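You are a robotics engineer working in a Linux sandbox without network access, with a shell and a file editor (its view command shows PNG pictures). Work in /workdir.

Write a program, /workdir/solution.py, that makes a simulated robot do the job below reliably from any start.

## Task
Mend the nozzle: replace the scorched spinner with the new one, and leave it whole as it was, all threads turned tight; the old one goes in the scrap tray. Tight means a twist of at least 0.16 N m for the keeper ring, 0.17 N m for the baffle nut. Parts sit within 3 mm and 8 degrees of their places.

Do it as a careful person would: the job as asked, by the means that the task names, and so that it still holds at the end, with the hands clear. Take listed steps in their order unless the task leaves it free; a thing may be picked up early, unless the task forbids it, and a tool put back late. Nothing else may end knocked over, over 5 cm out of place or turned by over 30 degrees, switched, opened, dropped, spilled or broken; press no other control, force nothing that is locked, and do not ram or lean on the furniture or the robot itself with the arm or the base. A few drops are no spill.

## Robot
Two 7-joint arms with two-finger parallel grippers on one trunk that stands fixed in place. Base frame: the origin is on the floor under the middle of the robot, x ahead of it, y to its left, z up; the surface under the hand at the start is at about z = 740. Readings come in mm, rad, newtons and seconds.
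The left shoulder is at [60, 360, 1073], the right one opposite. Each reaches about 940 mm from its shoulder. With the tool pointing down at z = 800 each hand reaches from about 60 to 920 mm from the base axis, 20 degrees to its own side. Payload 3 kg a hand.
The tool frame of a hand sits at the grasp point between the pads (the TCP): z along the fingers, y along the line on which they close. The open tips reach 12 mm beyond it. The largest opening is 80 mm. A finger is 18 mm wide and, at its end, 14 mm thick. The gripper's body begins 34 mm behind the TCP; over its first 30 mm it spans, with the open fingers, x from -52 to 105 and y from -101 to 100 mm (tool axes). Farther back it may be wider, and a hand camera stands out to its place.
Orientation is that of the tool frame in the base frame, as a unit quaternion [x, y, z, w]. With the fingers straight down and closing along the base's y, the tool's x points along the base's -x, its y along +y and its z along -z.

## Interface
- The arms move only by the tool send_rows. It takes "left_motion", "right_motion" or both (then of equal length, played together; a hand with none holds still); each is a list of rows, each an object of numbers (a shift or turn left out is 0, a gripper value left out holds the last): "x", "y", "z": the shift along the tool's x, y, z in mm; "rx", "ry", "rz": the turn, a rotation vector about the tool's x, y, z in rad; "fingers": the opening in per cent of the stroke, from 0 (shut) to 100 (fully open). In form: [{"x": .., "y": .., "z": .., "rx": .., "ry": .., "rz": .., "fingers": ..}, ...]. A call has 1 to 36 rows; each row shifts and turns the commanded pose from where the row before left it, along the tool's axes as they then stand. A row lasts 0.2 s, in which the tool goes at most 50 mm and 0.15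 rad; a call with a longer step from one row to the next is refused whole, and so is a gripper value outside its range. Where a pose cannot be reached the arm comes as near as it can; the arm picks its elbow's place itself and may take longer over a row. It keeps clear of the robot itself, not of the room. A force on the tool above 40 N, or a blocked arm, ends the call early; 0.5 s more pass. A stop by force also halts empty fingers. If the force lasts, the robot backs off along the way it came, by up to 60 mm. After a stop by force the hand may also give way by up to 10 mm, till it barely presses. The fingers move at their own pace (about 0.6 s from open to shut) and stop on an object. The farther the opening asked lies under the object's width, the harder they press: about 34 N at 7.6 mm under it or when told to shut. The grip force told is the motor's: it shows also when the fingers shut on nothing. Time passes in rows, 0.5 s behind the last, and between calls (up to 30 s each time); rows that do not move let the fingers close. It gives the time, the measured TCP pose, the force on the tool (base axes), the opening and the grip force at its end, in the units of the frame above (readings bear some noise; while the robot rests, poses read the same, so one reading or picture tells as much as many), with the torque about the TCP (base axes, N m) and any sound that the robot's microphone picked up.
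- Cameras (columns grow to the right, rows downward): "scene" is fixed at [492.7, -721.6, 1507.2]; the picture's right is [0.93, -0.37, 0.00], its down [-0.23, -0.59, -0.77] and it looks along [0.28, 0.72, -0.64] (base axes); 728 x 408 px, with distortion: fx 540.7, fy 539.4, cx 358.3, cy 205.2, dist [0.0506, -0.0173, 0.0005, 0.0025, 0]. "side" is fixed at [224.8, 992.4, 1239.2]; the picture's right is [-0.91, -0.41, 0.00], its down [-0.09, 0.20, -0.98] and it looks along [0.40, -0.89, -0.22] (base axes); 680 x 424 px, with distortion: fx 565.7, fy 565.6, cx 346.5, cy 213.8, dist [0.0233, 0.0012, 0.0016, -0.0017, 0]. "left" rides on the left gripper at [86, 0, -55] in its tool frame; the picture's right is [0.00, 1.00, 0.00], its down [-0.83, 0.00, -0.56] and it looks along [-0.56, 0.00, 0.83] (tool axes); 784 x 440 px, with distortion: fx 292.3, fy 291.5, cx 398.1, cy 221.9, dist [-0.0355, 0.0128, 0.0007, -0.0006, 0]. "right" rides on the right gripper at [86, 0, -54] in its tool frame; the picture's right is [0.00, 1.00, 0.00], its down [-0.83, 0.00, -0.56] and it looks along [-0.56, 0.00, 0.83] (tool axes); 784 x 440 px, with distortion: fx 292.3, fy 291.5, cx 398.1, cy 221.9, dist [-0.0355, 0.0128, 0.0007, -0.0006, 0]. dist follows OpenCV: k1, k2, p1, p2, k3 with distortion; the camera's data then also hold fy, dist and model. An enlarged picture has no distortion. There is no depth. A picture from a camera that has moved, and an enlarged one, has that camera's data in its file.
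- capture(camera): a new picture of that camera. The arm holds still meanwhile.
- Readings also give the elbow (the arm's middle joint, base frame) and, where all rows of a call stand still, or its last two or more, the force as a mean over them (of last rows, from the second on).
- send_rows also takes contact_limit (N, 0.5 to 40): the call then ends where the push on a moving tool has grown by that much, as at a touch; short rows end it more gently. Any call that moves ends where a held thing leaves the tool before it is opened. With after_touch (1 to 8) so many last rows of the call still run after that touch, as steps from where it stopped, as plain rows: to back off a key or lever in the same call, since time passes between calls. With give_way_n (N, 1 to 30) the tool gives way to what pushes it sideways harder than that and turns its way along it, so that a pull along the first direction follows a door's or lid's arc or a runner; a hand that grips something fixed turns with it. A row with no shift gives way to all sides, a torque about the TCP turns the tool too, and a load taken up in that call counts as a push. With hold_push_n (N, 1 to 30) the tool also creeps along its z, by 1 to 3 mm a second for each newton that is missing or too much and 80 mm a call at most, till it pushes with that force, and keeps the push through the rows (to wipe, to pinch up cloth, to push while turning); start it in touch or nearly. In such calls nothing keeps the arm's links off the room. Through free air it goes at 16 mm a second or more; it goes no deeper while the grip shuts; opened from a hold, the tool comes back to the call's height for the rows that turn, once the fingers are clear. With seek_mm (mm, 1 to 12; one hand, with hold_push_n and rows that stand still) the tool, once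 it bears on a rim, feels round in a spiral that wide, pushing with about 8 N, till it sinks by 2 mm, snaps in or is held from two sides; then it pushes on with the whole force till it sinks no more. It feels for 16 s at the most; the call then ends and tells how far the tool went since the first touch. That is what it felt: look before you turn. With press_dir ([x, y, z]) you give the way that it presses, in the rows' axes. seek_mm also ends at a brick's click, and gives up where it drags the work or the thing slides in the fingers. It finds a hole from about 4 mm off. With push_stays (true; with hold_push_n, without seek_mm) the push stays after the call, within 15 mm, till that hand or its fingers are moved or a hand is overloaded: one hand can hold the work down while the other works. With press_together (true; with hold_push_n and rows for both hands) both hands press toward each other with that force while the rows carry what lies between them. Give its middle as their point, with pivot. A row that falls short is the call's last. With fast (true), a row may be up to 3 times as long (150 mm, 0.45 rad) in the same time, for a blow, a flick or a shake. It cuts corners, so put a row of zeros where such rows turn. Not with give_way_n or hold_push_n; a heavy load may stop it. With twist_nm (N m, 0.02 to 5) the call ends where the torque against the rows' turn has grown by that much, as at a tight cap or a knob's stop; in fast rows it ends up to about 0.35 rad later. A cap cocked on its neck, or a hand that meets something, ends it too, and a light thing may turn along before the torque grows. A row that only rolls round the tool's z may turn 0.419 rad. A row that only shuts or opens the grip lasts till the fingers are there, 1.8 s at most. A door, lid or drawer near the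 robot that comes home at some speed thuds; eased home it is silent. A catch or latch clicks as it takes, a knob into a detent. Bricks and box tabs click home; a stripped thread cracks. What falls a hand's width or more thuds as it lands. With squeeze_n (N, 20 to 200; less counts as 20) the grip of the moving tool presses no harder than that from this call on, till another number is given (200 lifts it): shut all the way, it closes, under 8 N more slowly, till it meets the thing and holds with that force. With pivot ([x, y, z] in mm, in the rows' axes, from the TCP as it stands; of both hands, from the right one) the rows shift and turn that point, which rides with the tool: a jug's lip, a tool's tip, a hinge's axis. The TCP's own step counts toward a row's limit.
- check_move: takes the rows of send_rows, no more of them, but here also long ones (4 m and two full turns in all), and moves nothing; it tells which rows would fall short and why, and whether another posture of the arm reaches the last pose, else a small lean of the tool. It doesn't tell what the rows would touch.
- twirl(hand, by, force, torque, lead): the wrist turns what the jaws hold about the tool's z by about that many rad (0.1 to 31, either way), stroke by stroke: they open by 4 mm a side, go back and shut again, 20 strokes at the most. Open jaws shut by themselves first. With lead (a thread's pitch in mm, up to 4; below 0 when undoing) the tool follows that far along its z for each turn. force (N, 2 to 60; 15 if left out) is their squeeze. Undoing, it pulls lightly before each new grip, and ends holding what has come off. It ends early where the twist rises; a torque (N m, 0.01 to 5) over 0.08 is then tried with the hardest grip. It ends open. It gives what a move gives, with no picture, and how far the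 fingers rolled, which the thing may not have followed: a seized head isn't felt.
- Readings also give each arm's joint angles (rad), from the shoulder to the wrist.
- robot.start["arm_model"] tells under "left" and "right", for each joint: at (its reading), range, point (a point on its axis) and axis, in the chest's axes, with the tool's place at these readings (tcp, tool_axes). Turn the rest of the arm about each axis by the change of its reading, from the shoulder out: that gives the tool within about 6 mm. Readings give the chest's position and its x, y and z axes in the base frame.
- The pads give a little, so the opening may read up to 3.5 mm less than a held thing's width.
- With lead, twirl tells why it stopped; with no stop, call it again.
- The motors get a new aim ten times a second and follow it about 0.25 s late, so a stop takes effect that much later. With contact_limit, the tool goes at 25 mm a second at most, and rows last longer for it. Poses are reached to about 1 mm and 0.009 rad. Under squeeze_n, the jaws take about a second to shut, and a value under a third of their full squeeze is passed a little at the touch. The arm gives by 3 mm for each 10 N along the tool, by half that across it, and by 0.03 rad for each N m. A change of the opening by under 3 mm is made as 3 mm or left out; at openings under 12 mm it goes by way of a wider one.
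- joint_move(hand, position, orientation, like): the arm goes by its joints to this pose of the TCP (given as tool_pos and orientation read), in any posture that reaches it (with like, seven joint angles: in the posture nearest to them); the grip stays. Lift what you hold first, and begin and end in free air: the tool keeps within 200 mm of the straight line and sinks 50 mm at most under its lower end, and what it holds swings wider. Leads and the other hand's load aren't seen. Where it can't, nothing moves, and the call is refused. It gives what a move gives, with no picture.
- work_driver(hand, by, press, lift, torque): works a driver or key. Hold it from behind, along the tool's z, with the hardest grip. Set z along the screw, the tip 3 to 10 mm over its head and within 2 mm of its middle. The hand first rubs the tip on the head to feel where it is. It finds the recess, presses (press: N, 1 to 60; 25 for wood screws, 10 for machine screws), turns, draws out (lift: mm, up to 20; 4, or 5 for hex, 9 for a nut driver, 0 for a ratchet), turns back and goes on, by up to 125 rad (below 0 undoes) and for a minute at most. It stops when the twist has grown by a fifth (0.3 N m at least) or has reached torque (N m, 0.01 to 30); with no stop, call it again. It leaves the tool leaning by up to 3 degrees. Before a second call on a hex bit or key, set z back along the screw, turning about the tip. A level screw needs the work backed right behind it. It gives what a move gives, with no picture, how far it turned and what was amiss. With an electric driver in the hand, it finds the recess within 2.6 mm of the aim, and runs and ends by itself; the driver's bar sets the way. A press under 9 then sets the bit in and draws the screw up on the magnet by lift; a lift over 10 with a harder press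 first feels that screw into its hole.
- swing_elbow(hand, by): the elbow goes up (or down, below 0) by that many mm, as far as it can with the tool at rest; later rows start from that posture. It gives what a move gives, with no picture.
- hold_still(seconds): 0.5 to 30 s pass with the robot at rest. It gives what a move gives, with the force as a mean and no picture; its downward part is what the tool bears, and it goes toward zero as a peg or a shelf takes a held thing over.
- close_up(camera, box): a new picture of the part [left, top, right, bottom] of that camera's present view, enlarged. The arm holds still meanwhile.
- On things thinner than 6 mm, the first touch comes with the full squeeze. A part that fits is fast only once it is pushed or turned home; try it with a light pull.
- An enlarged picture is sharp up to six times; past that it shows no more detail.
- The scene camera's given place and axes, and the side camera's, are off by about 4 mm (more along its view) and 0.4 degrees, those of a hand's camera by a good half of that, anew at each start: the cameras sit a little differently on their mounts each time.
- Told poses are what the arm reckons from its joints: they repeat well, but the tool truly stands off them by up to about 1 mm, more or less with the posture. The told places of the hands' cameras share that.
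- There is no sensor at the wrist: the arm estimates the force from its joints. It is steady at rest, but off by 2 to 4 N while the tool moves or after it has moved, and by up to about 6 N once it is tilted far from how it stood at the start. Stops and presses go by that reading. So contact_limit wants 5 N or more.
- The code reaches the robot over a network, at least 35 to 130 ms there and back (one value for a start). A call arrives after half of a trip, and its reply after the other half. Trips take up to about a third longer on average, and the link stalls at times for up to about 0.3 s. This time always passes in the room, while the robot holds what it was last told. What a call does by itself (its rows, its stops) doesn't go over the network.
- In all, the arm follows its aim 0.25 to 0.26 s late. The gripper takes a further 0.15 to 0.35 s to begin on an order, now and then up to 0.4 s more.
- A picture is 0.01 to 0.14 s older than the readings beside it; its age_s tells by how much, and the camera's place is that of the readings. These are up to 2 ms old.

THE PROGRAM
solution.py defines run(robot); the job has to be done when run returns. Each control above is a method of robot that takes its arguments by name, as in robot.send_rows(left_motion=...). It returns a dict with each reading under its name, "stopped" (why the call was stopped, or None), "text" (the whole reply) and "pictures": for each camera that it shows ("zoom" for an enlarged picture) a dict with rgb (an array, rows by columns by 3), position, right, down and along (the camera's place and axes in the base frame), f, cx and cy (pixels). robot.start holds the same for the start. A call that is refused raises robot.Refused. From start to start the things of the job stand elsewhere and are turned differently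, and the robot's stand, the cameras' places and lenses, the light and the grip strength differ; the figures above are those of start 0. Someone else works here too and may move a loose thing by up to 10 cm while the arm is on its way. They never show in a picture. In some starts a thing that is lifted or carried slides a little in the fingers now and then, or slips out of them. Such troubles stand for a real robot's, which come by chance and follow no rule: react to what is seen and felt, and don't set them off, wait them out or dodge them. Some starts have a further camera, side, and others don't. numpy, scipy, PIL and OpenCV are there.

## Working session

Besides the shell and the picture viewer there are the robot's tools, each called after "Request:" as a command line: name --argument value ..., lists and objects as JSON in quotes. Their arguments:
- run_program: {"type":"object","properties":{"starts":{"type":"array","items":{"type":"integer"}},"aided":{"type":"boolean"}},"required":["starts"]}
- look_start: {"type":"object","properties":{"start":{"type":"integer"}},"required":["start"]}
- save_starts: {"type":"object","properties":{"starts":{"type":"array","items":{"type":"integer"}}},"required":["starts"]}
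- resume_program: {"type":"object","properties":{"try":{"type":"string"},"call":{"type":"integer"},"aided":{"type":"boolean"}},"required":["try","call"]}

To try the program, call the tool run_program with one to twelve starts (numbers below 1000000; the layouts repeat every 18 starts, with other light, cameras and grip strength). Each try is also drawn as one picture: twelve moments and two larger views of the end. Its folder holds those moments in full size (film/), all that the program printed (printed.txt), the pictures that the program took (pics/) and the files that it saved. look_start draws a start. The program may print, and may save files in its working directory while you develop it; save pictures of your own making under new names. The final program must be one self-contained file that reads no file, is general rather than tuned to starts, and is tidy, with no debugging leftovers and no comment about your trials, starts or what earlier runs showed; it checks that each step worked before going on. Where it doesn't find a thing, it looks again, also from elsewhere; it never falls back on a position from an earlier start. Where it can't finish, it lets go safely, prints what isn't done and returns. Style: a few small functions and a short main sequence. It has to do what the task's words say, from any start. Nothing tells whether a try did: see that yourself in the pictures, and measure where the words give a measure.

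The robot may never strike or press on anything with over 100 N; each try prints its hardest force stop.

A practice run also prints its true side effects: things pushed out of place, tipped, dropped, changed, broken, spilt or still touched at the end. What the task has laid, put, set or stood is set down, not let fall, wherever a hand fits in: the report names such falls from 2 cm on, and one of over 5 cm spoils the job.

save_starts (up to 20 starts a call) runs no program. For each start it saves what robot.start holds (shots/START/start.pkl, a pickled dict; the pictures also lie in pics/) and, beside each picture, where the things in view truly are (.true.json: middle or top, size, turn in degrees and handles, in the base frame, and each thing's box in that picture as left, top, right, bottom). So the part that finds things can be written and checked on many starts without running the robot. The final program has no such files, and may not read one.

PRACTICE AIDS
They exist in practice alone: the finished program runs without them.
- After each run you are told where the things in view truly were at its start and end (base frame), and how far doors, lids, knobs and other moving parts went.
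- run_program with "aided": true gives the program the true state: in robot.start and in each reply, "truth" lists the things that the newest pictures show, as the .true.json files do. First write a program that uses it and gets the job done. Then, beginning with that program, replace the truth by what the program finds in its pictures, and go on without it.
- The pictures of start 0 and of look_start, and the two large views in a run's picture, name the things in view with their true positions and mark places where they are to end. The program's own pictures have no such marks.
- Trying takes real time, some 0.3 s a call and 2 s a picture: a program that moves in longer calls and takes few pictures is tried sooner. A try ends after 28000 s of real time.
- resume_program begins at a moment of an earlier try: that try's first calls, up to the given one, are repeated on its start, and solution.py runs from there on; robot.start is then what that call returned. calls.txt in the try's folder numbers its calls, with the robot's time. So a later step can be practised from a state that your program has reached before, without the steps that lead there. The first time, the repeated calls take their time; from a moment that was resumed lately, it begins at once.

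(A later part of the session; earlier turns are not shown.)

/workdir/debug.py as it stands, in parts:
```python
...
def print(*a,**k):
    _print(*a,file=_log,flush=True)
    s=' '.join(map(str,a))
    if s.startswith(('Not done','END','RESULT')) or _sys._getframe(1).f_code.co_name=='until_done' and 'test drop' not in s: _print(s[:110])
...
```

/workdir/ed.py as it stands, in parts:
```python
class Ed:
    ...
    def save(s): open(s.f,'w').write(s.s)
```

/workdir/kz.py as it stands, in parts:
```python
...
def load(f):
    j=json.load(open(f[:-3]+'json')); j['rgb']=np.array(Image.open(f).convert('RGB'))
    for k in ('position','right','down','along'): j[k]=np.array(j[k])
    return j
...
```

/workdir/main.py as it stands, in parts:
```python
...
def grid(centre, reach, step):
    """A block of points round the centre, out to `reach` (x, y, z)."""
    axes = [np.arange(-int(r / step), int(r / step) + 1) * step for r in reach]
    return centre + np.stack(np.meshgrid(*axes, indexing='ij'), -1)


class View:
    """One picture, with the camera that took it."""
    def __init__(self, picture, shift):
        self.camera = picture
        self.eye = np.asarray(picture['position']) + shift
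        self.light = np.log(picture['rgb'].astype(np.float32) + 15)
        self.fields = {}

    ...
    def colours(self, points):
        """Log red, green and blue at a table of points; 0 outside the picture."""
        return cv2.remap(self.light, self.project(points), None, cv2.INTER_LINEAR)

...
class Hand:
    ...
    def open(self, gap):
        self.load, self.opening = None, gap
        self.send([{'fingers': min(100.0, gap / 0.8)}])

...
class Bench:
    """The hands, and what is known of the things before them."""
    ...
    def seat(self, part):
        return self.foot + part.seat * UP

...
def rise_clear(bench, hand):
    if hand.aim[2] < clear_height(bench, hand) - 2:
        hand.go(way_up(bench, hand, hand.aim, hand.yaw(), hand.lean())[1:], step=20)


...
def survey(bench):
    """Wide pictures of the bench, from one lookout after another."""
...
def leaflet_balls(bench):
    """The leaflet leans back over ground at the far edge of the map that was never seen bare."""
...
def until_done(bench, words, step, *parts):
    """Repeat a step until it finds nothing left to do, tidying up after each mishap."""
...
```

Request:
resume_program --try "057_start515" --call 416 --aided true

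```text
start 515: the program ran to its end; ended at 848 s after 13 calls; force stops 0; side effects: none; picture: runs/059_start515/film.png
truly, at the start (base frame, mm): spinner middle [774.0, -219.0, 748.0], turned -48.0 degrees; baffle disc middle [760.0, -90.0, 909.0], turned -20.0 degrees; baffle nut middle [760.0, -90.0, 919.0], turned -20.0 degrees; rubber bumper middle [760.0, -90.0, 883.0], turned -20.0 degrees; scrap top [752.0, 150.0, 744.0], turned -57.0 degrees
truly, at the end (base frame, mm): spinner middle [512.0, -157.0, 764.0], turned -167.0 degrees; baffle disc middle [570.0, -91.0, 744.0], turned 6.0 degrees; keeper ring middle [744.0, -322.0, 748.0], turned 160.0 degrees; baffle nut middle [604.0, 18.0, 746.0], turned -161.0 degrees; rubber bumper middle [636.0, -234.0, 767.0], turned -11.0 degrees; scorched spinner middle [758.0, 150.0, 752.0], turned 57.0 degrees; scrap top [752.0, 150.0, 744.0], turned -57.0 degrees
RESULT [2.859, -1.042, -1.552, 1.531, -0.899, 1.653, 1.271] [344.1, -357.2, 1233.8]
RESULT [-0.41, -0.614, 0.089, 2.609, 0.058, 1.14, -0.365] [ 401.5 -470.2 1088.6] [0.578, -0.852, -0.747, 2.566
RESULT 5 [-0.07, -0.419, 0.574, 2.389, 0.305, 1.258, 0.333]
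END sim 848 s, real 12 s, cpu 1
```

Request:
resume_program --try "053_start504" --call 201 --aided true

```text
start 504: the program ran to its end; ended at 627 s after 15 calls; force stops 0; side effects: none; picture: runs/060_start504/film.png
truly, at the start (base frame, mm): spinner middle [686.0, -49.0, 748.0], turned -42.0 degrees; baffle disc middle [760.0, -190.0, 909.0], turned -20.0 degrees; keeper ring middle [760.0, -190.0, 897.0], turned -20.0 degrees; baffle nut middle [760.0, -190.0, 919.0], turned -20.0 degrees; rubber bumper middle [760.0, -190.0, 883.0], turned -20.0 degrees; scrap top [828.0, -35.0, 744.0], turned 116.0 degrees
truly, at the end (base frame, mm): spinner middle [686.0, -49.0, 748.0], turned -42.0 degrees; baffle disc middle [625.0, -325.0, 744.0], turned -28.0 degrees; keeper ring middle [574.0, -59.0, 748.0], turned -112.0 degrees; rubber bumper middle [570.0, -195.0, 767.0], turned -3.0 degrees; scorched spinner middle [760.0, -190.0, 888.0], turned -20.0 degrees; scrap top [828.0, -35.0, 744.0], turned 116.0 degrees
RESULT [0.52, 1.386, 0.457, 0.096, -0.475, 2.311, -0.045] [322.9, -167.1, 1058.9]
RESULT [-0.37, -0.609, 0.047, 2.604, 0.035, 1.14, -0.351] [ 402.4 -471.7 1089.6] [0.55, -0.841, -0.724, 2.578,
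RESULT 5 [0.003, -0.4, 0.508, 2.389, 0.271, 1.255, 0.361]
END sim 627 s, real 12 s, cpu 1
```

```bash
cd /workdir && grep NOZZLE runs/057_start519/log.txt; cat > h16.py <<'EOF'


def run(robot):
    bench = Bench(robot); A = lambda *v: np.array(v, float)
    bench.right.first_joints = [0.035, -0.361, 0.077, 2.131, 0.028, 1.37, 0.101]
    bench.foot = A(*FOOT); bench.table = FOOT[2]; bench.handle = np.radians(HANDLE); bench.right.camera_shift = A(*SHIFT); bench.right.camera_doubt = 0
    for part in bench.parts: part.at, part.fast = bench.seat(part), True
    for name, xy in PLACES.items(): getattr(bench, name).at, getattr(bench, name).fast = A(*xy, bench.table), False
    for hand in (bench.left, bench.right): rise_clear(bench, hand)
    bench.before = list(survey(bench)); bench.leaflet = leaflet_balls(bench)
    bench.nut.fast = False
    print('RESULT', until_done(bench, 'nut', put_on, bench.nut), until_done(bench, 'bumper', put_on, bench.bumper))
    until_done(bench, 'withdraw', withdraw)
EOF
python - <<'EOF'
import re
l=[x for x in open('/workdir/runs/057_start519/log.txt') if 'NOZZLE' in x][0]
v=re.findall(r'-?\d+\.?\d*',l)
open('/workdir/h16.py','a').write('FOOT=(%s,%s,%s); HANDLE=%s; SHIFT=(%s,%s,%s); PLACES={"bumper":(488,2),"old":(742,70)}\n'%tuple(v[:7]))
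EOF
tail -1 h16.py; cat main.py h16.py debug.py > solution.py
```

```text
 NOZZLE [ 660.3 -189.5  740.5] handle 248.0 shift [-2.2  -0.1   2.45] tray (array([743.5 ,  73.64, 744.  ]), np.float64(1.9195672986820635))
FOOT=(660.3,-189.5,740.5); HANDLE=248.0; SHIFT=(-2.2,-0.1,2.45); PLACES={"bumper":(488,2),"old":(742,70)}
```

Request:
resume_program --try "057_start519" --call 470 --aided true

```text
start 519: the program ran to its end; ended at 2045 s after 288 calls; force stops 0; side effects: none; picture: runs/061_start519/film.png
truly, at the start (base frame, mm): spinner middle [451.0, -130.0, 748.0], turned 122.0 degrees; baffle disc middle [660.0, -190.0, 909.0], turned -20.0 degrees; keeper ring middle [660.0, -190.0, 897.0], turned -20.0 degrees; baffle nut middle [660.0, -190.0, 919.0], turned -20.0 degrees; rubber bumper middle [660.0, -190.0, 883.0], turned -20.0 degrees; scrap top [739.0, 68.0, 744.0], turned -70.0 degrees; leaflet middle [857.0, -301.0, 873.0], turned -97.0 degrees
truly, at the end (base frame, mm): spinner middle [660.0, -190.0, 888.0], turned 87.0 degrees; baffle disc middle [661.0, -190.0, 909.0], turned -173.0 degrees; keeper ring middle [660.0, -190.0, 897.0], turned -59.0 degrees; baffle nut middle [660.0, -190.0, 919.0], turned -137.0 degrees; rubber bumper middle [660.0, -190.0, 883.0], turned -82.0 degrees; scorched spinner middle [742.0, 70.0, 752.0], turned 31.0 degrees; scrap top [740.0, 68.0, 744.0], turned -70.0 degrees
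nut: it does not turn tight
bumper: it slipped out of the fingers
RESULT True True
END sim 2045 s, real 474 s, cpu 39
```

```bash
cd /workdir && cat main.py h15.py debug.py > solution.py
```

```text
(no output)
```

Request:
run_program --starts '[515,519,521,522,523,524,525,526,527,528,529,530]' --aided true

```text
start 515: the program ran to its end; ended at 1523 s after 573 calls; force stops 0; side effects: none; picture: runs/062_start515/film.png
truly, at the start (base frame, mm): spinner middle [774.0, -219.0, 748.0], turned -48.0 degrees; baffle disc middle [760.0, -90.0, 909.0], turned -20.0 degrees; baffle nut middle [760.0, -90.0, 919.0], turned -20.0 degrees; rubber bumper middle [760.0, -90.0, 883.0], turned -20.0 degrees; scrap top [752.0, 150.0, 744.0], turned -57.0 degrees
truly, at the end (base frame, mm): spinner middle [760.0, -90.0, 888.0], turned -116.0 degrees; baffle disc middle [761.0, -90.0, 909.0], turned -20.0 degrees; keeper ring middle [760.0, -90.0, 897.0], turned 172.0 degrees; baffle nut middle [760.0, -90.0, 919.0], turned 146.0 degrees; rubber bumper middle [760.0, -90.0, 883.0], turned -18.0 degrees; scorched spinner middle [758.0, 151.0, 752.0], turned 66.0 degrees; scrap top [752.0, 150.0, 744.0], turned -57.0 degrees
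RESULT flipped new spinner belief -1.0 tilt 180
RESULT flipped keeper ring belief -1.0 tilt 180
END sim 1523 s, real 881 s, cpu 61

start 519: the program ran to its end; ended at 1557 s after 580 calls; force stops 0; side effects: none; picture: runs/062_start519/film.png
truly, at the start (base frame, mm): spinner middle [451.0, -130.0, 748.0], turned 122.0 degrees; baffle disc middle [660.0, -190.0, 909.0], turned -20.0 degrees; keeper ring middle [660.0, -190.0, 897.0], turned -20.0 degrees; baffle nut middle [660.0, -190.0, 919.0], turned -20.0 degrees; rubber bumper middle [660.0, -190.0, 883.0], turned -20.0 degrees; scrap top [739.0, 68.0, 744.0], turned -70.0 degrees; leaflet middle [857.0, -301.0, 873.0], turned -97.0 degrees
truly, at the end (base frame, mm): spinner middle [660.0, -190.0, 888.0], turned 122.0 degrees; baffle disc middle [660.0, -190.0, 909.0], turned -20.0 degrees; keeper ring middle [660.0, -190.0, 897.0], turned 52.0 degrees; baffle nut middle [660.0, -190.0, 919.0], turned 144.0 degrees; rubber bumper middle [660.0, -190.0, 883.0], turned -16.0 degrees; scorched spinner middle [741.0, 69.0, 752.0], turned 32.0 degrees; scrap top [740.0, 69.0, 744.0], turned -70.0 degrees
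RESULT flipped new spinner belief -1.0 tilt 180
flip: it slipped out of the fingers
RESULT flipped keeper ring belief -1.0 tilt 180
END sim 1558 s, real 930 s, cpu 99

start 521: the program ran to its end; ended at 1710 s after 652 calls; force stops 0; side effects: none; picture: runs/062_start521/film.png
truly, at the start (base frame, mm): spinner middle [697.0, 81.0, 748.0], turned -50.0 degrees; baffle disc middle [760.0, -40.0, 909.0], turned -20.0 degrees; keeper ring middle [760.0, -40.0, 897.0], turned -20.0 degrees; baffle nut middle [760.0, -40.0, 919.0], turned -20.0 degrees; rubber bumper middle [760.0, -40.0, 883.0], turned -20.0 degrees; scrap top [804.0, 218.0, 744.0], turned -56.0 degrees
truly, at the end (base frame, mm): spinner middle [760.0, -40.0, 888.0], turned -103.0 degrees; baffle disc middle [761.0, -40.0, 909.0], turned -20.0 degrees; keeper ring middle [760.0, -40.0, 897.0], turned 15.0 degrees; baffle nut middle [760.0, -40.0, 919.0], turned 143.0 degrees; rubber bumper middle [760.0, -40.0, 883.0], turned -31.0 degrees; scorched spinner middle [810.0, 213.0, 752.0], turned 82.0 degrees; scrap top [804.0, 218.0, 744.0], turned -56.0 degrees
RESULT flipped new spinner belief -1.0 tilt 180
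RESULT flipped keeper ring belief -1.0 tilt 180
END sim 1710 s, real 1001 s, cpu 75

start 522: the program ran to its end; ended at 1397 s after 528 calls; force stops 0; side effects: none; picture: runs/062_start522/film.png
truly, at the start (base frame, mm): spinner middle [686.0, -49.0, 748.0], turned -42.0 degrees; baffle disc middle [760.0, -190.0, 909.0], turned -20.0 degrees; keeper ring middle [760.0, -190.0, 897.0], turned -20.0 degrees; baffle nut middle [760.0, -190.0, 919.0], turned -20.0 degrees; rubber bumper middle [760.0, -190.0, 883.0], turned -20.0 degrees; scrap top [828.0, -34.0, 744.0], turned 116.0 degrees; scrap tray middle [828.0, -34.0, 755.0], turned 116.0 degrees
truly, at the end (base frame, mm): spinner middle [760.0, -189.0, 888.0], turned -42.0 degrees; baffle disc middle [760.0, -190.0, 909.0], turned -20.0 degrees; keeper ring middle [760.0, -190.0, 897.0], turned -69.0 degrees; baffle nut middle [760.0, -190.0, 919.0], turned -87.0 degrees; rubber bumper middle [760.0, -190.0, 883.0], turned -17.0 degrees; scorched spinner middle [828.0, -35.0, 752.0], turned -10.0 degrees; scrap top [828.0, -35.0, 744.0], turned 116.0 degrees
RESULT flipped keeper ring belief -1.0 tilt 180
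flip: it slipped out of the fingers
RESULT flipped baffle nut belief 1.0 tilt 0
END sim 1397 s, real 759 s, cpu 48

start 523: the program ran to its end; ended at 1739 s after 622 calls; force stops 0; side effects: none; picture: runs/062_start523/film.png
truly, at the start (base frame, mm): spinner middle [618.0, -154.0, 748.0], turned 56.0 degrees; baffle disc middle [660.0, -40.0, 909.0], turned -20.0 degrees; keeper ring middle [660.0, -40.0, 897.0], turned -20.0 degrees; baffle nut middle [660.0, -40.0, 919.0], turned -20.0 degrees; rubber bumper middle [660.0, -40.0, 883.0], turned -20.0 degrees; scrap top [549.0, 99.0, 744.0], turned -51.0 degrees; scrap tray middle [549.0, 99.0, 755.0], turned -51.0 degrees
truly, at the end (base frame, mm): spinner middle [660.0, -40.0, 888.0], turned 133.0 degrees; baffle disc middle [660.0, -40.0, 909.0], turned -21.0 degrees; keeper ring middle [660.0, -40.0, 897.0], turned 169.0 degrees; baffle nut middle [660.0, -40.0, 919.0], turned 12.0 degrees; rubber bumper middle [660.0, -40.0, 883.0], turned -14.0 degrees; scorched spinner middle [553.0, 100.0, 752.0], turned -8.0 degrees; scrap top [549.0, 99.0, 744.0], turned -51.0 degrees
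RESULT flipped keeper ring belief -1.0 tilt 180
RESULT flipped baffle nut belief -1.0 tilt 180
END sim 1739 s, real 1007 s, cpu 85

start 524: the program ran to its end; ended at 1988 s after 842 calls; force stops 0; side effects: none; picture: runs/062_start524/film.png
truly, at the start (base frame, mm): spinner middle [653.0, -28.0, 748.0], turned -59.0 degrees; baffle disc middle [660.0, -140.0, 909.0], turned -20.0 degrees; keeper ring middle [660.0, -140.0, 897.0], turned -20.0 degrees; baffle nut middle [660.0, -140.0, 919.0], turned -20.0 degrees; rubber bumper middle [660.0, -140.0, 883.0], turned -20.0 degrees; scrap top [788.0, 102.0, 744.0], turned -65.0 degrees
truly, at the end (base frame, mm): spinner middle [661.0, -140.0, 888.0], turned -151.0 degrees; baffle disc middle [660.0, -140.0, 909.0], turned -21.0 degrees; keeper ring middle [660.0, -140.0, 897.0], turned -180.0 degrees; baffle nut middle [660.0, -140.0, 919.0], turned 140.0 degrees; rubber bumper middle [660.0, -140.0, 883.0], turned -172.0 degrees; scorched spinner middle [796.0, 97.0, 752.0], turned -80.0 degrees; scrap top [789.0, 102.0, 744.0], turned -65.0 degrees
flip: the fingers closed to 26.8 mm, not on the part
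flip: the fingers closed to 26.8 mm, not on the part
RESULT flipped new spinner belief 1.0 tilt 0
RESULT flipped keeper ring belief -1.0 tilt 180
put on rubber bumper: it slipped out of the fingers
put on rubber bumper: it slipped out of the fingers
END sim 1988 s, real 1149 s, cpu 113

start 525: the program ran to its end; ended at 2583 s after 1448 calls; force stops 0; side effects: none; picture: runs/062_start525/film.png
truly, at the start (base frame, mm): spinner middle [651.0, 12.0, 748.0], turned 10.0 degrees; baffle disc middle [760.0, -140.0, 909.0], turned -20.0 degrees; keeper ring middle [760.0, -140.0, 897.0], turned -20.0 degrees; baffle nut middle [760.0, -140.0, 919.0], turned -20.0 degrees; rubber bumper middle [760.0, -140.0, 883.0], turned -20.0 degrees; scrap top [802.0, 82.0, 744.0], turned 155.0 degrees
truly, at the end (base frame, mm): spinner middle [759.0, -139.0, 888.0], turned -25.0 degrees; baffle disc middle [760.0, -140.0, 909.0], turned -20.0 degrees; keeper ring middle [760.0, -140.0, 897.0], turned 150.0 degrees; baffle nut middle [760.0, -140.0, 919.0], turned 168.0 degrees; rubber bumper middle [708.0, -779.0, 769.0], turned -68.0 degrees; scorched spinner middle [803.0, 79.0, 752.0], turned 82.0 degrees; scrap top [803.0, 82.0, 744.0], turned 155.0 degrees
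RESULT flipped keeper ring belief -1.0 tilt 180
put on baffle nut: the fingers closed to 0.0 mm, not on the part
flip: it slipped out of the fingers
flip: it is nowhere to be seen
flip: the fingers closed to 0.0 mm, not on the part
flip: the fingers closed to 0.0 mm, not on the part
flip: the fingers closed to 0.0 mm, not on the part
flip: the fingers closed to 0.0 mm, not on the part
flip: the fingers closed to 0.0 mm, not on the part
flip: the fingers closed to 0.0 mm, not on the part
flip: the fingers closed to 0.0 mm, not on the part
RESULT flipped rubber bumper belief 0.6293203910498375 tilt 90
put on rubber bumper: the fingers closed to 0.0 mm, not on the part
put on rubber bumper: the fingers closed to 0.0 mm, not on the part
put on rubber bumper: the fingers closed to 0.0 mm, not on the part
put on rubber bumper: the fingers closed to 0.0 mm, not on the part
put on rubber bumper: the fingers closed to 0.0 mm, not on the part
put on rubber bumper: the fingers closed to 0.0 mm, not on the part
put on rubber bumper: the fingers closed to 0.0 mm, not on the part
put on rubber bumper: the fingers closed to 0.0 mm, not on the part
put on rubber bumper: the fingers closed to 0.0 mm, not on the part
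Not done rubber bumper
END sim 2583 s, real 1627 s, cpu 304

start 526: the program ran to its end; ended at 1508 s after 563 calls; force stops 0; side effects: none; picture: runs/062_start526/film.png
truly, at the start (base frame, mm): spinner middle [712.0, -22.0, 748.0], turned -113.0 degrees; baffle disc middle [660.0, -140.0, 909.0], turned -20.0 degrees; keeper ring middle [660.0, -140.0, 897.0], turned -20.0 degrees; baffle nut middle [660.0, -140.0, 919.0], turned -20.0 degrees; rubber bumper middle [660.0, -140.0, 883.0], turned -20.0 degrees; scrap top [721.0, 114.0, 744.0], turned -103.0 degrees; scrap tray middle [721.0, 114.0, 755.0], turned -103.0 degrees
truly, at the end (base frame, mm): spinner middle [660.0, -140.0, 888.0], turned 150.0 degrees; baffle disc middle [660.0, -139.0, 909.0], turned -19.0 degrees; keeper ring middle [660.0, -140.0, 897.0], turned -179.0 degrees; baffle nut middle [660.0, -140.0, 919.0], turned 151.0 degrees; rubber bumper middle [660.0, -140.0, 883.0], turned -32.0 degrees; scorched spinner middle [721.0, 117.0, 752.0], turned 10.0 degrees; scrap top [721.0, 115.0, 744.0], turned -103.0 degrees
RESULT flipped keeper ring belief -1.0 tilt 180
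RESULT flipped baffle nut belief -1.0 tilt 180
END sim 1508 s, real 856 s, cpu 64

start 527: the program ran to its end; ended at 1580 s after 591 calls; force stops 0; side effects: none; picture: runs/062_start527/film.png
truly, at the start (base frame, mm): spinner middle [743.0, -38.0, 748.0], turned -11.0 degrees; baffle disc middle [710.0, -140.0, 909.0], turned -20.0 degrees; keeper ring middle [710.0, -140.0, 897.0], turned -20.0 degrees; baffle nut middle [710.0, -140.0, 919.0], turned -20.0 degrees; rubber bumper middle [710.0, -140.0, 883.0], turned -20.0 degrees; scrap top [575.0, 9.0, 744.0], turned 135.0 degrees
truly, at the end (base frame, mm): spinner middle [710.0, -139.0, 888.0], turned -121.0 degrees; baffle disc middle [710.0, -140.0, 909.0], turned -20.0 degrees; keeper ring middle [710.0, -140.0, 897.0], turned 160.0 degrees; baffle nut middle [710.0, -140.0, 919.0], turned 74.0 degrees; rubber bumper middle [710.0, -140.0, 883.0], turned -22.0 degrees; scorched spinner middle [579.0, 10.0, 752.0], turned 58.0 degrees; scrap top [575.0, 9.0, 744.0], turned 135.0 degrees
put on new spinner: it slipped out of the fingers
RESULT flipped keeper ring belief -1.0 tilt 180
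RESULT flipped baffle nut belief -1.0 tilt 180
put on baffle nut: it slipped out of the fingers
END sim 1580 s, real 858 s, cpu 66

start 528: the program ran to its end; ended at 1499 s after 533 calls; force stops 0; side effects: none; picture: runs/062_start528/film.png
truly, at the start (base frame, mm): spinner middle [547.0, 14.0, 748.0], turned 163.0 degrees; baffle disc middle [760.0, -90.0, 909.0], turned -20.0 degrees; baffle nut middle [760.0, -90.0, 919.0], turned -20.0 degrees; rubber bumper middle [760.0, -90.0, 883.0], turned -20.0 degrees; scrap top [746.0, 65.0, 744.0], turned -100.0 degrees
truly, at the end (base frame, mm): spinner middle [760.0, -89.0, 888.0], turned 129.0 degrees; baffle disc middle [760.0, -89.0, 909.0], turned -20.0 degrees; keeper ring middle [760.0, -90.0, 897.0], turned 25.0 degrees; baffle nut middle [760.0, -90.0, 919.0], turned -83.0 degrees; rubber bumper middle [760.0, -90.0, 883.0], turned -28.0 degrees; scorched spinner middle [749.0, 70.0, 752.0], turned -36.0 degrees; scrap top [747.0, 65.0, 744.0], turned -100.0 degrees
RESULT flipped keeper ring belief -1.0 tilt 180
RESULT flipped baffle nut belief -1.0 tilt 180
END sim 1499 s, real 800 s, cpu 52

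start 529: the program ran to its end; ended at 1821 s after 711 calls; force stops 0; side effects: none; picture: runs/062_start529/film.png
truly, at the start (base frame, mm): spinner middle [694.0, -162.0, 748.0], turned 35.0 degrees; baffle disc middle [760.0, -90.0, 909.0], turned -20.0 degrees; keeper ring middle [760.0, -90.0, 897.0], turned -20.0 degrees; baffle nut middle [760.0, -90.0, 919.0], turned -20.0 degrees; rubber bumper middle [760.0, -90.0, 883.0], turned -20.0 degrees; scrap top [596.0, 116.0, 744.0], turned 18.0 degrees; scrap tray middle [596.0, 116.0, 755.0], turned 18.0 degrees
truly, at the end (base frame, mm): spinner middle [760.0, -90.0, 888.0], turned 43.0 degrees; baffle disc middle [760.0, -90.0, 909.0], turned -20.0 degrees; keeper ring middle [760.0, -90.0, 897.0], turned 31.0 degrees; baffle nut middle [760.0, -90.0, 919.0], turned 144.0 degrees; rubber bumper middle [760.0, -90.0, 883.0], turned 119.0 degrees; scorched spinner middle [606.0, 119.0, 752.0], turned 58.0 degrees; scrap top [596.0, 116.0, 744.0], turned 18.0 degrees
flip: the fingers closed to 0.0 mm, not on the part
RESULT flipped keeper ring belief -1.0 tilt 180
put on keeper ring: it slipped out of the fingers
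flip: it slipped out of the fingers
RESULT flipped rubber bumper belief -1.0 tilt 180
put on rubber bumper: it slipped out of the fingers
END sim 1821 s, real 1058 s, cpu 90

start 530: the program ran to its end; ended at 1621 s after 623 calls; force stops 0; side effects: none; picture: runs/062_start530/film.png
truly, at the start (base frame, mm): spinner middle [473.0, 128.0, 748.0], turned 109.0 degrees; baffle disc middle [660.0, 10.0, 909.0], turned -20.0 degrees; keeper ring middle [660.0, 10.0, 897.0], turned -20.0 degrees; baffle nut middle [660.0, 10.0, 919.0], turned -20.0 degrees; rubber bumper middle [660.0, 10.0, 883.0], turned -20.0 degrees; scorched spinner middle [660.0, 10.0, 888.0], turned -20.0 degrees; scrap top [717.0, 167.0, 744.0], turned -170.0 degrees; leaflet middle [964.0, -101.0, 873.0], turned -81.0 degrees
truly, at the end (base frame, mm): spinner middle [660.0, 11.0, 888.0], turned 108.0 degrees; baffle disc middle [660.0, 10.0, 909.0], turned -11.0 degrees; keeper ring middle [660.0, 10.0, 897.0], turned 9.0 degrees; baffle nut middle [660.0, 10.0, 919.0], turned 142.0 degrees; rubber bumper middle [660.0, 10.0, 883.0], turned -17.0 degrees; scorched spinner middle [718.0, 162.0, 752.0], turned -46.0 degrees; scrap top [717.0, 167.0, 744.0], turned -170.0 degrees
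flip: the fingers closed to 26.8 mm, not on the part
flip: it slipped out of the fingers
RESULT flipped new spinner belief 1.0 tilt 0
flip: it slipped out of the fingers
RESULT flipped keeper ring belief -1.0 tilt 180
put on keeper ring: the fingers met something
END sim 1621 s, real 953 s, cpu 88
```

View /workdir/runs/062_start525/film.png

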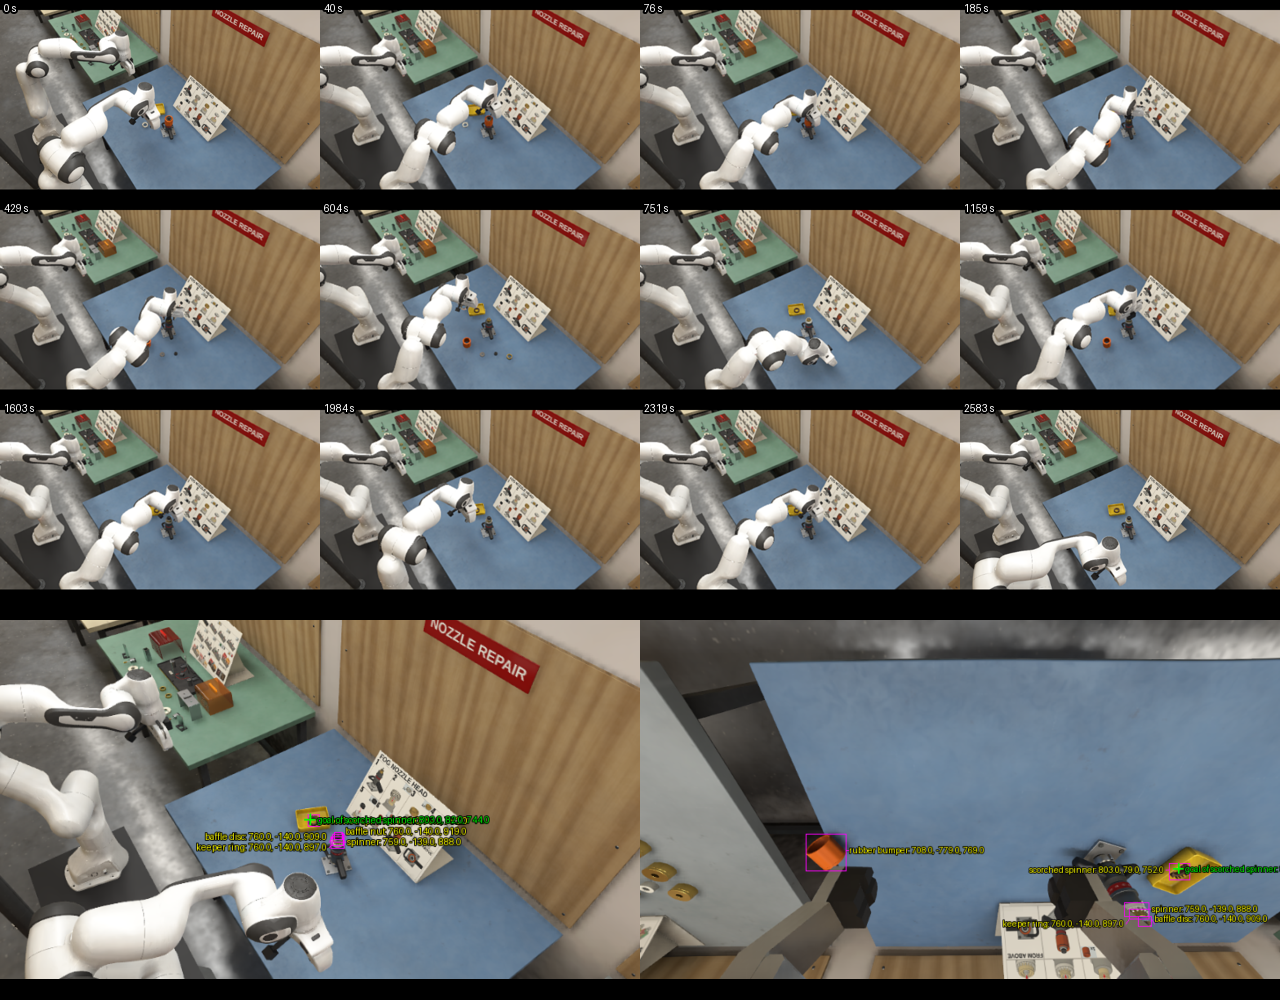

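```bash
cd /workdir && n=$(grep -n "flip: it slipped" runs/062_start525/log.txt | head -1 | cut -d: -f1); sed -n "$((n-14)),$((n+260))p" runs/062_start525/log.txt | grep -v "alt \[\|send_ right=[0-9]* \[.* gap [0-9.]* $" | cut -c1-200 | head -110
```

```text
 choose rubber bumper #479
  plan (array([ 569.59, -147.57,  776.9 ]), np.float64(-1.2000000000000004), -0.45)
    #483 1434s send_ right=27 conta=10 [560.9, -124.6, 825.5] yaw -1.20 lean -0.45 F [0.8, -0.2, 3.2] gap 73.4 
    #484 1438s send_ right=14 conta=8 [569.6, -146.7, 776.6] yaw -1.20 lean -0.45 F [0.8, 0.7, 3.8] gap 73.4 
    #485 1439s send_ right=1 squee=200 [569.8, -146.5, 776.7] yaw -1.20 lean -0.45 F [0.7, 0.3, 4.5] gap 30.3 
 lift rubber bumper #485
 park #486
 choose rubber bumper #486
  plan (array([ 572.23, -145.73,  777.35]), np.float64(-1.2000000000000004), 0.95)
    #489 1445s send_ right=11 [563.8, -133.6, 977.1] yaw -1.20 lean -0.36 F [0.4, 1.1, 2.0] gap 0.0 >> heard: thud, thud / stopped in row 1 (right hand): the held thing left the tool; the commanded po
flip: it slipped out of the fingers
 recover #489
 empty_hands #489
    #491 1450s joint like=[0.124, -0.227, 0.131, 2.1, 0.031, 1.269, 0.241] posit=[399.9, -470.4, 1090.0] orien=[0.0, 0.9999975000093749, 0.00199999500001875, 0.000999997500009375] [400.1, -470.3, 1089
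    #492 1451s joint like=[0.227, 0.105, 0.086, 1.621, -0.009, 1.415, 0.314] posit=[401.1, 470.2, 1092.6] orien=[-0.00199999500001875, 0.9999975000093749, 0.000999997500009375, 0.0] [401.3, 470.1, 109
 search rubber bumper #492
  FIT48 search rubber bumper [766.85  52.6  740.2 ] score 0.28 d_guess [0.85 0.6  0.  ] err [ 58.85 831.6   -1.8 ] tilt 90 yaw -68.0
  FIT49 search rubber bumper [ 905.25 -144.25  740.2 ] score 0.25 d_guess [5.25 5.75 0.  ] err [197.25 634.75  -1.8 ] tilt 90 yaw -68.0
  FIT50 search rubber bumper [805.55  29.4  740.2 ] score 0.17 d_guess [-0.45  3.4   0.  ] err [ 97.55 808.4   -1.8 ] tilt 90 yaw -68.0
  FIT51 search rubber bumper [761.85  79.   740.2 ] score 0.33 d_guess [-0.15  1.    0.  ] err [ 53.85 858.    -1.8 ] tilt 90 yaw -68.0
  FIT52 search rubber bumper [ 731.55 -204.75  740.2 ] score 0.13 d_guess [-2.45  3.25  0.  ] err [ 23.55 574.25  -1.8 ] tilt 90 yaw -68.0
  FIT53 search rubber bumper [877.25 -16.35 740.2 ] score 0.27 d_guess [-2.75  5.65  0.  ] err [169.25 762.65  -1.8 ] tilt 90 yaw -68.0
  FIT54 search rubber bumper [772.4  24.  740.2] score 0.23 d_guess [0.4 2.  0. ] err [ 64.4 803.   -1.8] tilt 90 yaw -68.0
  FIT55 search rubber bumper [ 829.55 -138.75  740.2 ] score 0.31 d_guess [-4.45 -2.75  0.  ] err [121.55 640.25  -1.8 ] tilt 90 yaw -68.0
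  FIT56 search rubber bumper [783.75  50.   740.2 ] score 0.27 d_guess [-0.25  0.    0.  ] err [ 75.75 829.    -1.8 ] tilt 90 yaw -68.0
  FIT57 search rubber bumper [747.95  52.35 740.2 ] score 0.29 d_guess [-4.05 -5.65  0.  ] err [ 39.95 831.35  -1.8 ] tilt 90 yaw -68.0
  FIT58 search rubber bumper [761.85 -96.15 740.2 ] score 0.24 d_guess [1.85 1.85 0.  ] err [ 53.85 682.85  -1.8 ] tilt 90 yaw -68.0
 look_round rubber bumper #514
  FIT59 <genexpr> rubber bumper [ 756.92 -140.61  857.85] score 0.19 d_guess [-2.   -1.85 -0.85] err [ 48.92 638.39 120.98] tilt 90 yaw -68.0
 search rubber bumper #523
  FIT60 search rubber bumper [766.85  52.65 740.2 ] score 0.26 d_guess [0.85 0.65 0.  ] err [ 58.85 831.65  -1.8 ] tilt 90 yaw -68.0
  FIT61 search rubber bumper [ 906.4 -145.4  740.2] score 0.25 d_guess [ 6.4 -1.4  0. ] err [198.4 633.6  -1.8] tilt 90 yaw -68.0
  FIT62 search rubber bumper [ 759.6 -102.   740.2] score 0.25 d_guess [ 1.6 -6.   0. ] err [ 51.6 677.   -1.8] tilt 90 yaw -68.0
  FIT63 search rubber bumper [763.15  78.75 740.2 ] score 0.32 d_guess [1.15 0.75 0.  ] err [ 55.15 857.75  -1.8 ] tilt 90 yaw -68.0
  FIT64 search rubber bumper [ 732.4  -205.75  740.2 ] score 0.14 d_guess [-1.6   2.25  0.  ] err [ 24.4  573.25  -1.8 ] tilt 90 yaw -68.0
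  FIT65 search rubber bumper [878.4  -15.85 740.2 ] score 0.24 d_guess [-3.6   6.15  0.  ] err [170.4  763.15  -1.8 ] tilt 90 yaw -68.0
  FIT66 search rubber bumper [771.75  23.95 740.2 ] score 0.19 d_guess [-0.25  1.95  0.  ] err [ 63.75 802.95  -1.8 ] tilt 90 yaw -68.0
  FIT67 search rubber bumper [ 823.55 -136.9   740.2 ] score 0.29 d_guess [-10.45  -0.9    0.  ] err [115.55 642.1   -1.8 ] tilt 90 yaw -68.0
  FIT68 search rubber bumper [783.6   50.15 740.2 ] score 0.29 d_guess [-0.4   0.15  0.  ] err [ 75.6  829.15  -1.8 ] tilt 90 yaw -68.0
  FIT69 search rubber bumper [748.85  53.   740.2 ] score 0.27 d_guess [ 0.85 -3.    0.  ] err [ 40.85 832.    -1.8 ] tilt 90 yaw -68.0
  FIT70 search rubber bumper [761.4  -96.15 740.2 ] score 0.24 d_guess [ 7.4  -0.15  0.  ] err [ 53.4  682.85  -1.8 ] tilt 90 yaw -68.0
 look_round rubber bumper #544
  FIT71 <genexpr> rubber bumper [ 775.47 -134.67  878.7 ] score 0.17 d_guess [1.05 1.   2.  ] err [ 67.47 644.33 149.68] tilt 90 yaw -68.0
 search rubber bumper #553
  FIT72 search rubber bumper [766.95  52.4  740.2 ] score 0.28 d_guess [0.95 0.4  0.  ] err [ 58.95 831.4   -1.8 ] tilt 90 yaw -68.0
  FIT73 search rubber bumper [ 905.45 -144.35  740.2 ] score 0.26 d_guess [3.45 5.65 0.  ] err [197.45 634.65  -1.8 ] tilt 90 yaw -68.0
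  FIT74 search rubber bumper [ 752.35 -100.55  740.2 ] score 0.24 d_guess [-5.65 -4.55  0.  ] err [ 44.35 678.45  -1.8 ] tilt 90 yaw -68.0
  FIT75 search rubber bumper [762.    78.85 740.2 ] score 0.31 d_guess [2.   0.85 0.  ] err [ 54.   857.85  -1.8 ] tilt 90 yaw -68.0
  FIT76 search rubber bumper [ 737.4 -210.4  740.2] score 0.15 d_guess [ 3.4 -2.4  0. ] err [ 29.4 568.6  -1.8] tilt 90 yaw -68.0
  FIT77 search rubber bumper [876.75 -17.   740.2 ] score 0.26 d_guess [-3.25  7.    0.  ] err [168.75 762.    -1.8 ] tilt 90 yaw -68.0
  FIT78 search rubber bumper [772.4  24.2 740.2] score 0.21 d_guess [0.4 2.2 0. ] err [ 64.4 803.2  -1.8] tilt 90 yaw -68.0
  FIT79 search rubber bumper [ 826.  -139.   740.2] score 0.29 d_guess [-14.  -3.   0.] err [118.  640.   -1.8] tilt 90 yaw -68.0
  FIT80 search rubber bumper [783.65  50.3  740.2 ] score 0.26 d_guess [1.65 0.3  0.  ] err [ 75.65 829.3   -1.8 ] tilt 90 yaw -68.0
  FIT81 search rubber bumper [747.55  51.8  740.2 ] score 0.28 d_guess [-0.45 -0.2   0.  ] err [ 39.55 830.8   -1.8 ] tilt 90 yaw -68.0
  FIT82 search rubber bumper [761.3  -96.15 740.2 ] score 0.23 d_guess [1.3  1.85 0.  ] err [ 53.3  682.85  -1.8 ] tilt 90 yaw -68.0
 look_round rubber bumper #574
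  FIT83 <genexpr> rubber bumper [ 758.53 -140.29  859.15] score 0.18 d_guess [ 0.   -0.8   0.45] err [ 50.53 638.71 122.28] tilt 90 yaw -68.0
flip: it is nowhere to be seen
 recover #583
 empty_hands #583
    #585 1557s joint like=[0.124, -0.227, 0.131, 2.1, 0.031, 1.269, 0.241] posit=[399.9, -469.8, 1090.1] orien=[-0.0029999790002204975, 0.9999930000734992, 0.0019999860001469983, -0.000999993000073499
    #586 1558s joint like=[0.227, 0.105, 0.086, 1.621, -0.009, 1.415, 0.314] posit=[401.3, 470.1, 1093.0] orien=[-0.00199999500001875, 0.9999975000093749, 0.000999997500009375, 0.0] [401.3, 470.3, 109
 search rubber bumper #586
  FIT84 search rubber bumper [ 904.95 -143.8   740.2 ] score 0.26 d_guess [4.95 6.2  0.  ] err [196.95 635.2   -1.8 ] tilt 90 yaw -68.0
  FIT85 search rubber bumper [766.75  52.6  740.2 ] score 0.27 d_guess [0.75 0.6  0.  ] err [ 58.75 831.6   -1.8 ] tilt 90 yaw -68.0
  FIT86 search rubber bumper [762.    79.15 740.2 ] score 0.30 d_guess [0.   1.15 0.  ] err [ 54.   858.15  -1.8 ] tilt 90 yaw -68.0
  FIT87 search rubber bumper [ 731.45 -204.45  740.2 ] score 0.13 d_guess [-2.55  3.55  0.  ] err [ 23.45 574.55  -1.8 ] tilt 90 yaw -68.0
  FIT88 search rubber bumper [875.15 -18.45 740.2 ] score 0.26 d_guess [-4.85  5.55  0.  ] err [167.15 760.55  -1.8 ] tilt 90 yaw -68.0
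  FIT89 search rubber bumper [772.    23.75 740.2 ] score 0.21 d_guess [ 0.   -0.25  0.  ] err [ 64.   802.75  -1.8 ] tilt 90 yaw -68.0
  FIT90 search rubber bumper [841.  -61.  740.2] score 0.22 d_guess [ 7. 11.  0.] err [133.  718.   -1.8] tilt 90 yaw -68.0
  FIT91 search rubber bumper [ 824.05 -137.05  740.2 ] score 0.30 d_guess [ 0.05 -1.05  0.  ] err [116.05 641.95  -1.8 ] tilt 90 yaw -68.0
  FIT92 search rubber bumper [783.4   49.85 740.2 ] score 0.28 d_guess [1.4  1.85 0.  ] err [ 75.4  828.85  -1.8 ] tilt 90 yaw -68.0
  FIT93 search rubber bumper [749.15  53.4  740.2 ] score 0.26 d_guess [1.15 1.4  0.  ] err [ 41.15 832.4   -1.8 ] tilt 90 yaw -68.0
  FIT94 search rubber bumper [761.45 -95.85 740.2 ] score 0.23 d_guess [5.45 0.15 0.  ] err [ 53.45 683.15  -1.8 ] tilt 90 yaw -68.0
 look_round rubber bumper #607
  FIT95 <genexpr> rubber bumper [ 775.94 -142.1   871.95] score 0.17 d_guess [-0.4   0.    1.25] err [ 67.94 636.9  141.29] tilt 90 yaw -68.0
 grasp rubber bumper #616
    #619 1599s send_ right=14 conta=8 [776.3, -140.1, 928.4] yaw -0.00 lean -0.00 F [2.4, -0.4, 2.6] gap 74.0 
    #620 1601s send_ right=1 squee=200 [781.0, -141.4, 929.2] yaw -0.00 lean -0.01 F [17.8, 1.4, -0.5] gap 0.0 
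flip: the fingers closed to 0.0 mm, not on the part
 recover #620
 empty_hands #620
    #624 1610s joint like=[0.124, -0.227, 0.131, 2.1, 0.031, 1.269, 0.241] posit=[402.1, -470.1, 1091.1] orien=[0.001999992000048, 0.9999960000239999, -0.001999992000048, 0.0] [402.1, -470.0, 1091.2] 
    #625 1610s joint like=[0.227, 0.105, 0.086, 1.621, -0.009, 1.415, 0.314] posit=[401.3, 470.3, 1092.7] orien=[-0.00199999500001875, 0.9999975000093749, 0.000999997500009375, 0.0] [401.2, 470.0, 109
 search rubber bumper #625
  FIT96 search rubber bumper [ 906.4  -144.85  740.2 ] score 0.25 d_guess [ 6.4  -2.85  0.  ] err [198.4  634.15  -1.8 ] tilt 90 yaw -68.0
  FIT97 search rubber bumper [766.8   52.35 740.2 ] score 0.27 d_guess [0.8  0.35 0.  ] err [ 58.8  831.35  -1.8 ] tilt 90 yaw -68.0
  FIT98 search rubber bumper [762.   79.  740.2] score 0.30 d_guess [0. 1. 0.] err [ 54.  858.   -1.8] tilt 90 yaw -68.0
  FIT99 search rubber bumper [ 727.25 -194.85  740.2 ] score 0.14 d_guess [-6.75 13.15  0.  ] err [ 19.25 584.15  -1.8 ] tilt 90 yaw -68.0
  FIT100 search rubber bumper [877.75 -16.65 740.2 ] score 0.26 d_guess [-2.25  7.35  0.  ] err [169.75 762.35  -1.8 ] tilt 90 yaw -68.0
  FIT101 search rubber bumper [772.95  23.55 740.2 ] score 0.21 d_guess [0.95 1.55 0.  ] err [ 64.95 802.55  -1.8 ] tilt 90 yaw -68.0
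  FIT102 search rubber bumper [841.55 -60.75 740.2 ] score 0.24 d_guess [ 7.55 11.25  0.  ] err [133.55 718.25  -1.8 ] tilt 90 yaw -68.0
  FIT103 search rubber bumper [ 829.8  -138.85  740.2 ] score 0.33 d_guess [-8.2  -2.85  0.  ] err [121.8  640.15  -1.8 ] tilt 90 yaw -68.0
  FIT104 search rubber bumper [783.8   49.85 740.2 ] score 0.27 d_guess [1.8  1.85 0.  ] err [ 75.8  828.85  -1.8 ] tilt 90 yaw -68.0
  FIT105 search rubber bumper [748.45  52.7  740.2 ] score 0.25 d_guess [-3.55 -3.3   0.  ] err [ 40.45 831.7   -1.8 ] tilt 90 yaw -68.0
  FIT106 search rubber bumper [762.55 -96.55 740.2 ] score 0.23 d_guess [-1.45  1.45  0.  ] err [ 54.55 682.45  -1.8 ] tilt 90 yaw -68.0
 look_round rubber bumper #647
  FIT107 <genexpr> rubber bumper [ 765.05 -138.8   886.25] score 0.17 d_guess [ 0.55  1.   -0.95] err [ 57.05 640.2  154.45] tilt 90 yaw -68.0
 search rubber bumper #656
  FIT108 search rubber bumper [767.25  50.25 740.2 ] score 0.25 d_guess [ 1.25 -1.75  0.  ] err [ 59.25 829.25  -1.8 ] tilt 90 yaw -68.0
  FIT109 search rubber bumper [ 906.75 -147.25  740.2 ] score 0.25 d_guess [8.75 0.75 0.  ] err [198.75 631.75  -1.8 ] tilt 90 yaw -68.0
  FIT110 search rubber bumper [762.4   78.85 740.2 ] score 0.31 d_guess [2.4  0.85 0.  ] err [ 54.4  857.85  -1.8 ] tilt 90 yaw -68.0
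  FIT111 search rubber bumper [ 732.   -204.85  740.2 ] score 0.12 d_guess [-2.    3.15  0.  ] err [ 24.   574.15  -1.8 ] tilt 90 yaw -68.0
  FIT112 search rubber bumper [876.25 -16.75 740.2 ] score 0.27 d_guess [-5.75  5.25  0.  ] err [168.25 762.25  -1.8 ] tilt 90 yaw -68.0
  FIT113 search rubber bumper [771.85  23.55 740.2 ] score 0.22 d_guess [-0.15  1.55  0.  ] err [ 63.85 802.55  -1.8 ] tilt 90 yaw -68.0
  FIT114 search rubber bumper [ 824.   -137.15  740.2 ] score 0.31 d_guess [-10.    -1.15   0.  ] err [116.   641.85  -1.8 ] tilt 90 yaw -68.0
  FIT115 search rubber bumper [783.65  50.55 740.2 ] score 0.28 d_guess [-0.35  0.55  0.  ] err [ 75.65 829.55  -1.8 ] tilt 90 yaw -68.0
  FIT116 search rubber bumper [747.4  52.2 740.2] score 0.27 d_guess [-0.6  0.2  0. ] err [ 39.4 831.2  -1.8] tilt 90 yaw -68.0
  FIT117 search rubber bumper [761.85 -96.15 740.2 ] score 0.23 d_guess [ 7.85 -0.15  0.  ] err [ 53.85 682.85  -1.8 ] tilt 90 yaw -68.0
  FIT118 search rubber bumper [709.7  -99.65 740.2 ] score 0.22 d_guess [3.7  4.35 0.  ] err [  1.7  679.35  -1.8 ] tilt 90 yaw -68.0
```

```bash
cd /workdir && ls runs/062_start525/pics | head -30; cat > ext.py <<'EOF'
import json,glob,sys,numpy as np,cv2
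from PIL import Image
from main import *
out=[]
for run in sys.argv[1:]:
    fs=[f for f in sorted(glob.glob(run+'/pics/*_right.png'))]
    pts=grid(np.array([650,-100,740.]),(600,1000,0),4.0)[:,:,0]
    n=0; acc=np.zeros(pts.shape); cnt=np.zeros(pts.shape[:2])
    for f in fs:
        cam=json.load(open(f[:-4]+'.json'))
        cam={k:(np.array(v) if isinstance(v,list) else v) for k,v in cam.items()}
        if cam['position'][2]<1100: continue
        cam['rgb']=np.asarray(Image.open(f).convert('RGB')); v=View(cam,0)
        c=np.exp(v.colours(pts))-15; ok=c[...,0]>-5
        acc[ok]=np.maximum(acc[ok],c[ok]); n+=1
        if n>=6: break
    im=np.uint8(np.clip(acc,0,255))[::-1,::-1].copy()
    for y in range(-1000,901,200):
        col=int((900-y)/4); cv2.line(im,(col,0),(col,im.shape[0]),(255,255,0),1); cv2.putText(im,str(y),(col+2,10),0,.33,(255,0,0))
    for x in range(200,1201,200):
        row=int((1250-x)/4); cv2.line(im,(0,row),(im.shape[1],row),(255,255,0),1); cv2.putText(im,str(x),(2,row-2),0,.33,(255,0,0))
    out.append(im)
Image.fromarray(np.vstack([np.hstack(out[i:i+3]) for i in range(0,len(out),3)])).save('ov.png')
EOF
python ext.py runs/062_start52[1-9]
```

```text
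000_left.json
000_left.png
000_right.json
000_right.png
000_scene.json
000_scene.png
000_side.json
000_side.png
003_right.json
003_right.png
004_zoom.json
004_zoom.png
007_right.json
007_right.png
010_right.json
010_right.png
011_zoom.json
011_zoom.png
013_right.json
013_right.png
014_zoom.json
014_zoom.png
015_zoom.json
015_zoom.png
018_right.json
018_right.png
019_zoom.json
019_zoom.png
021_right.json
021_right.png
```

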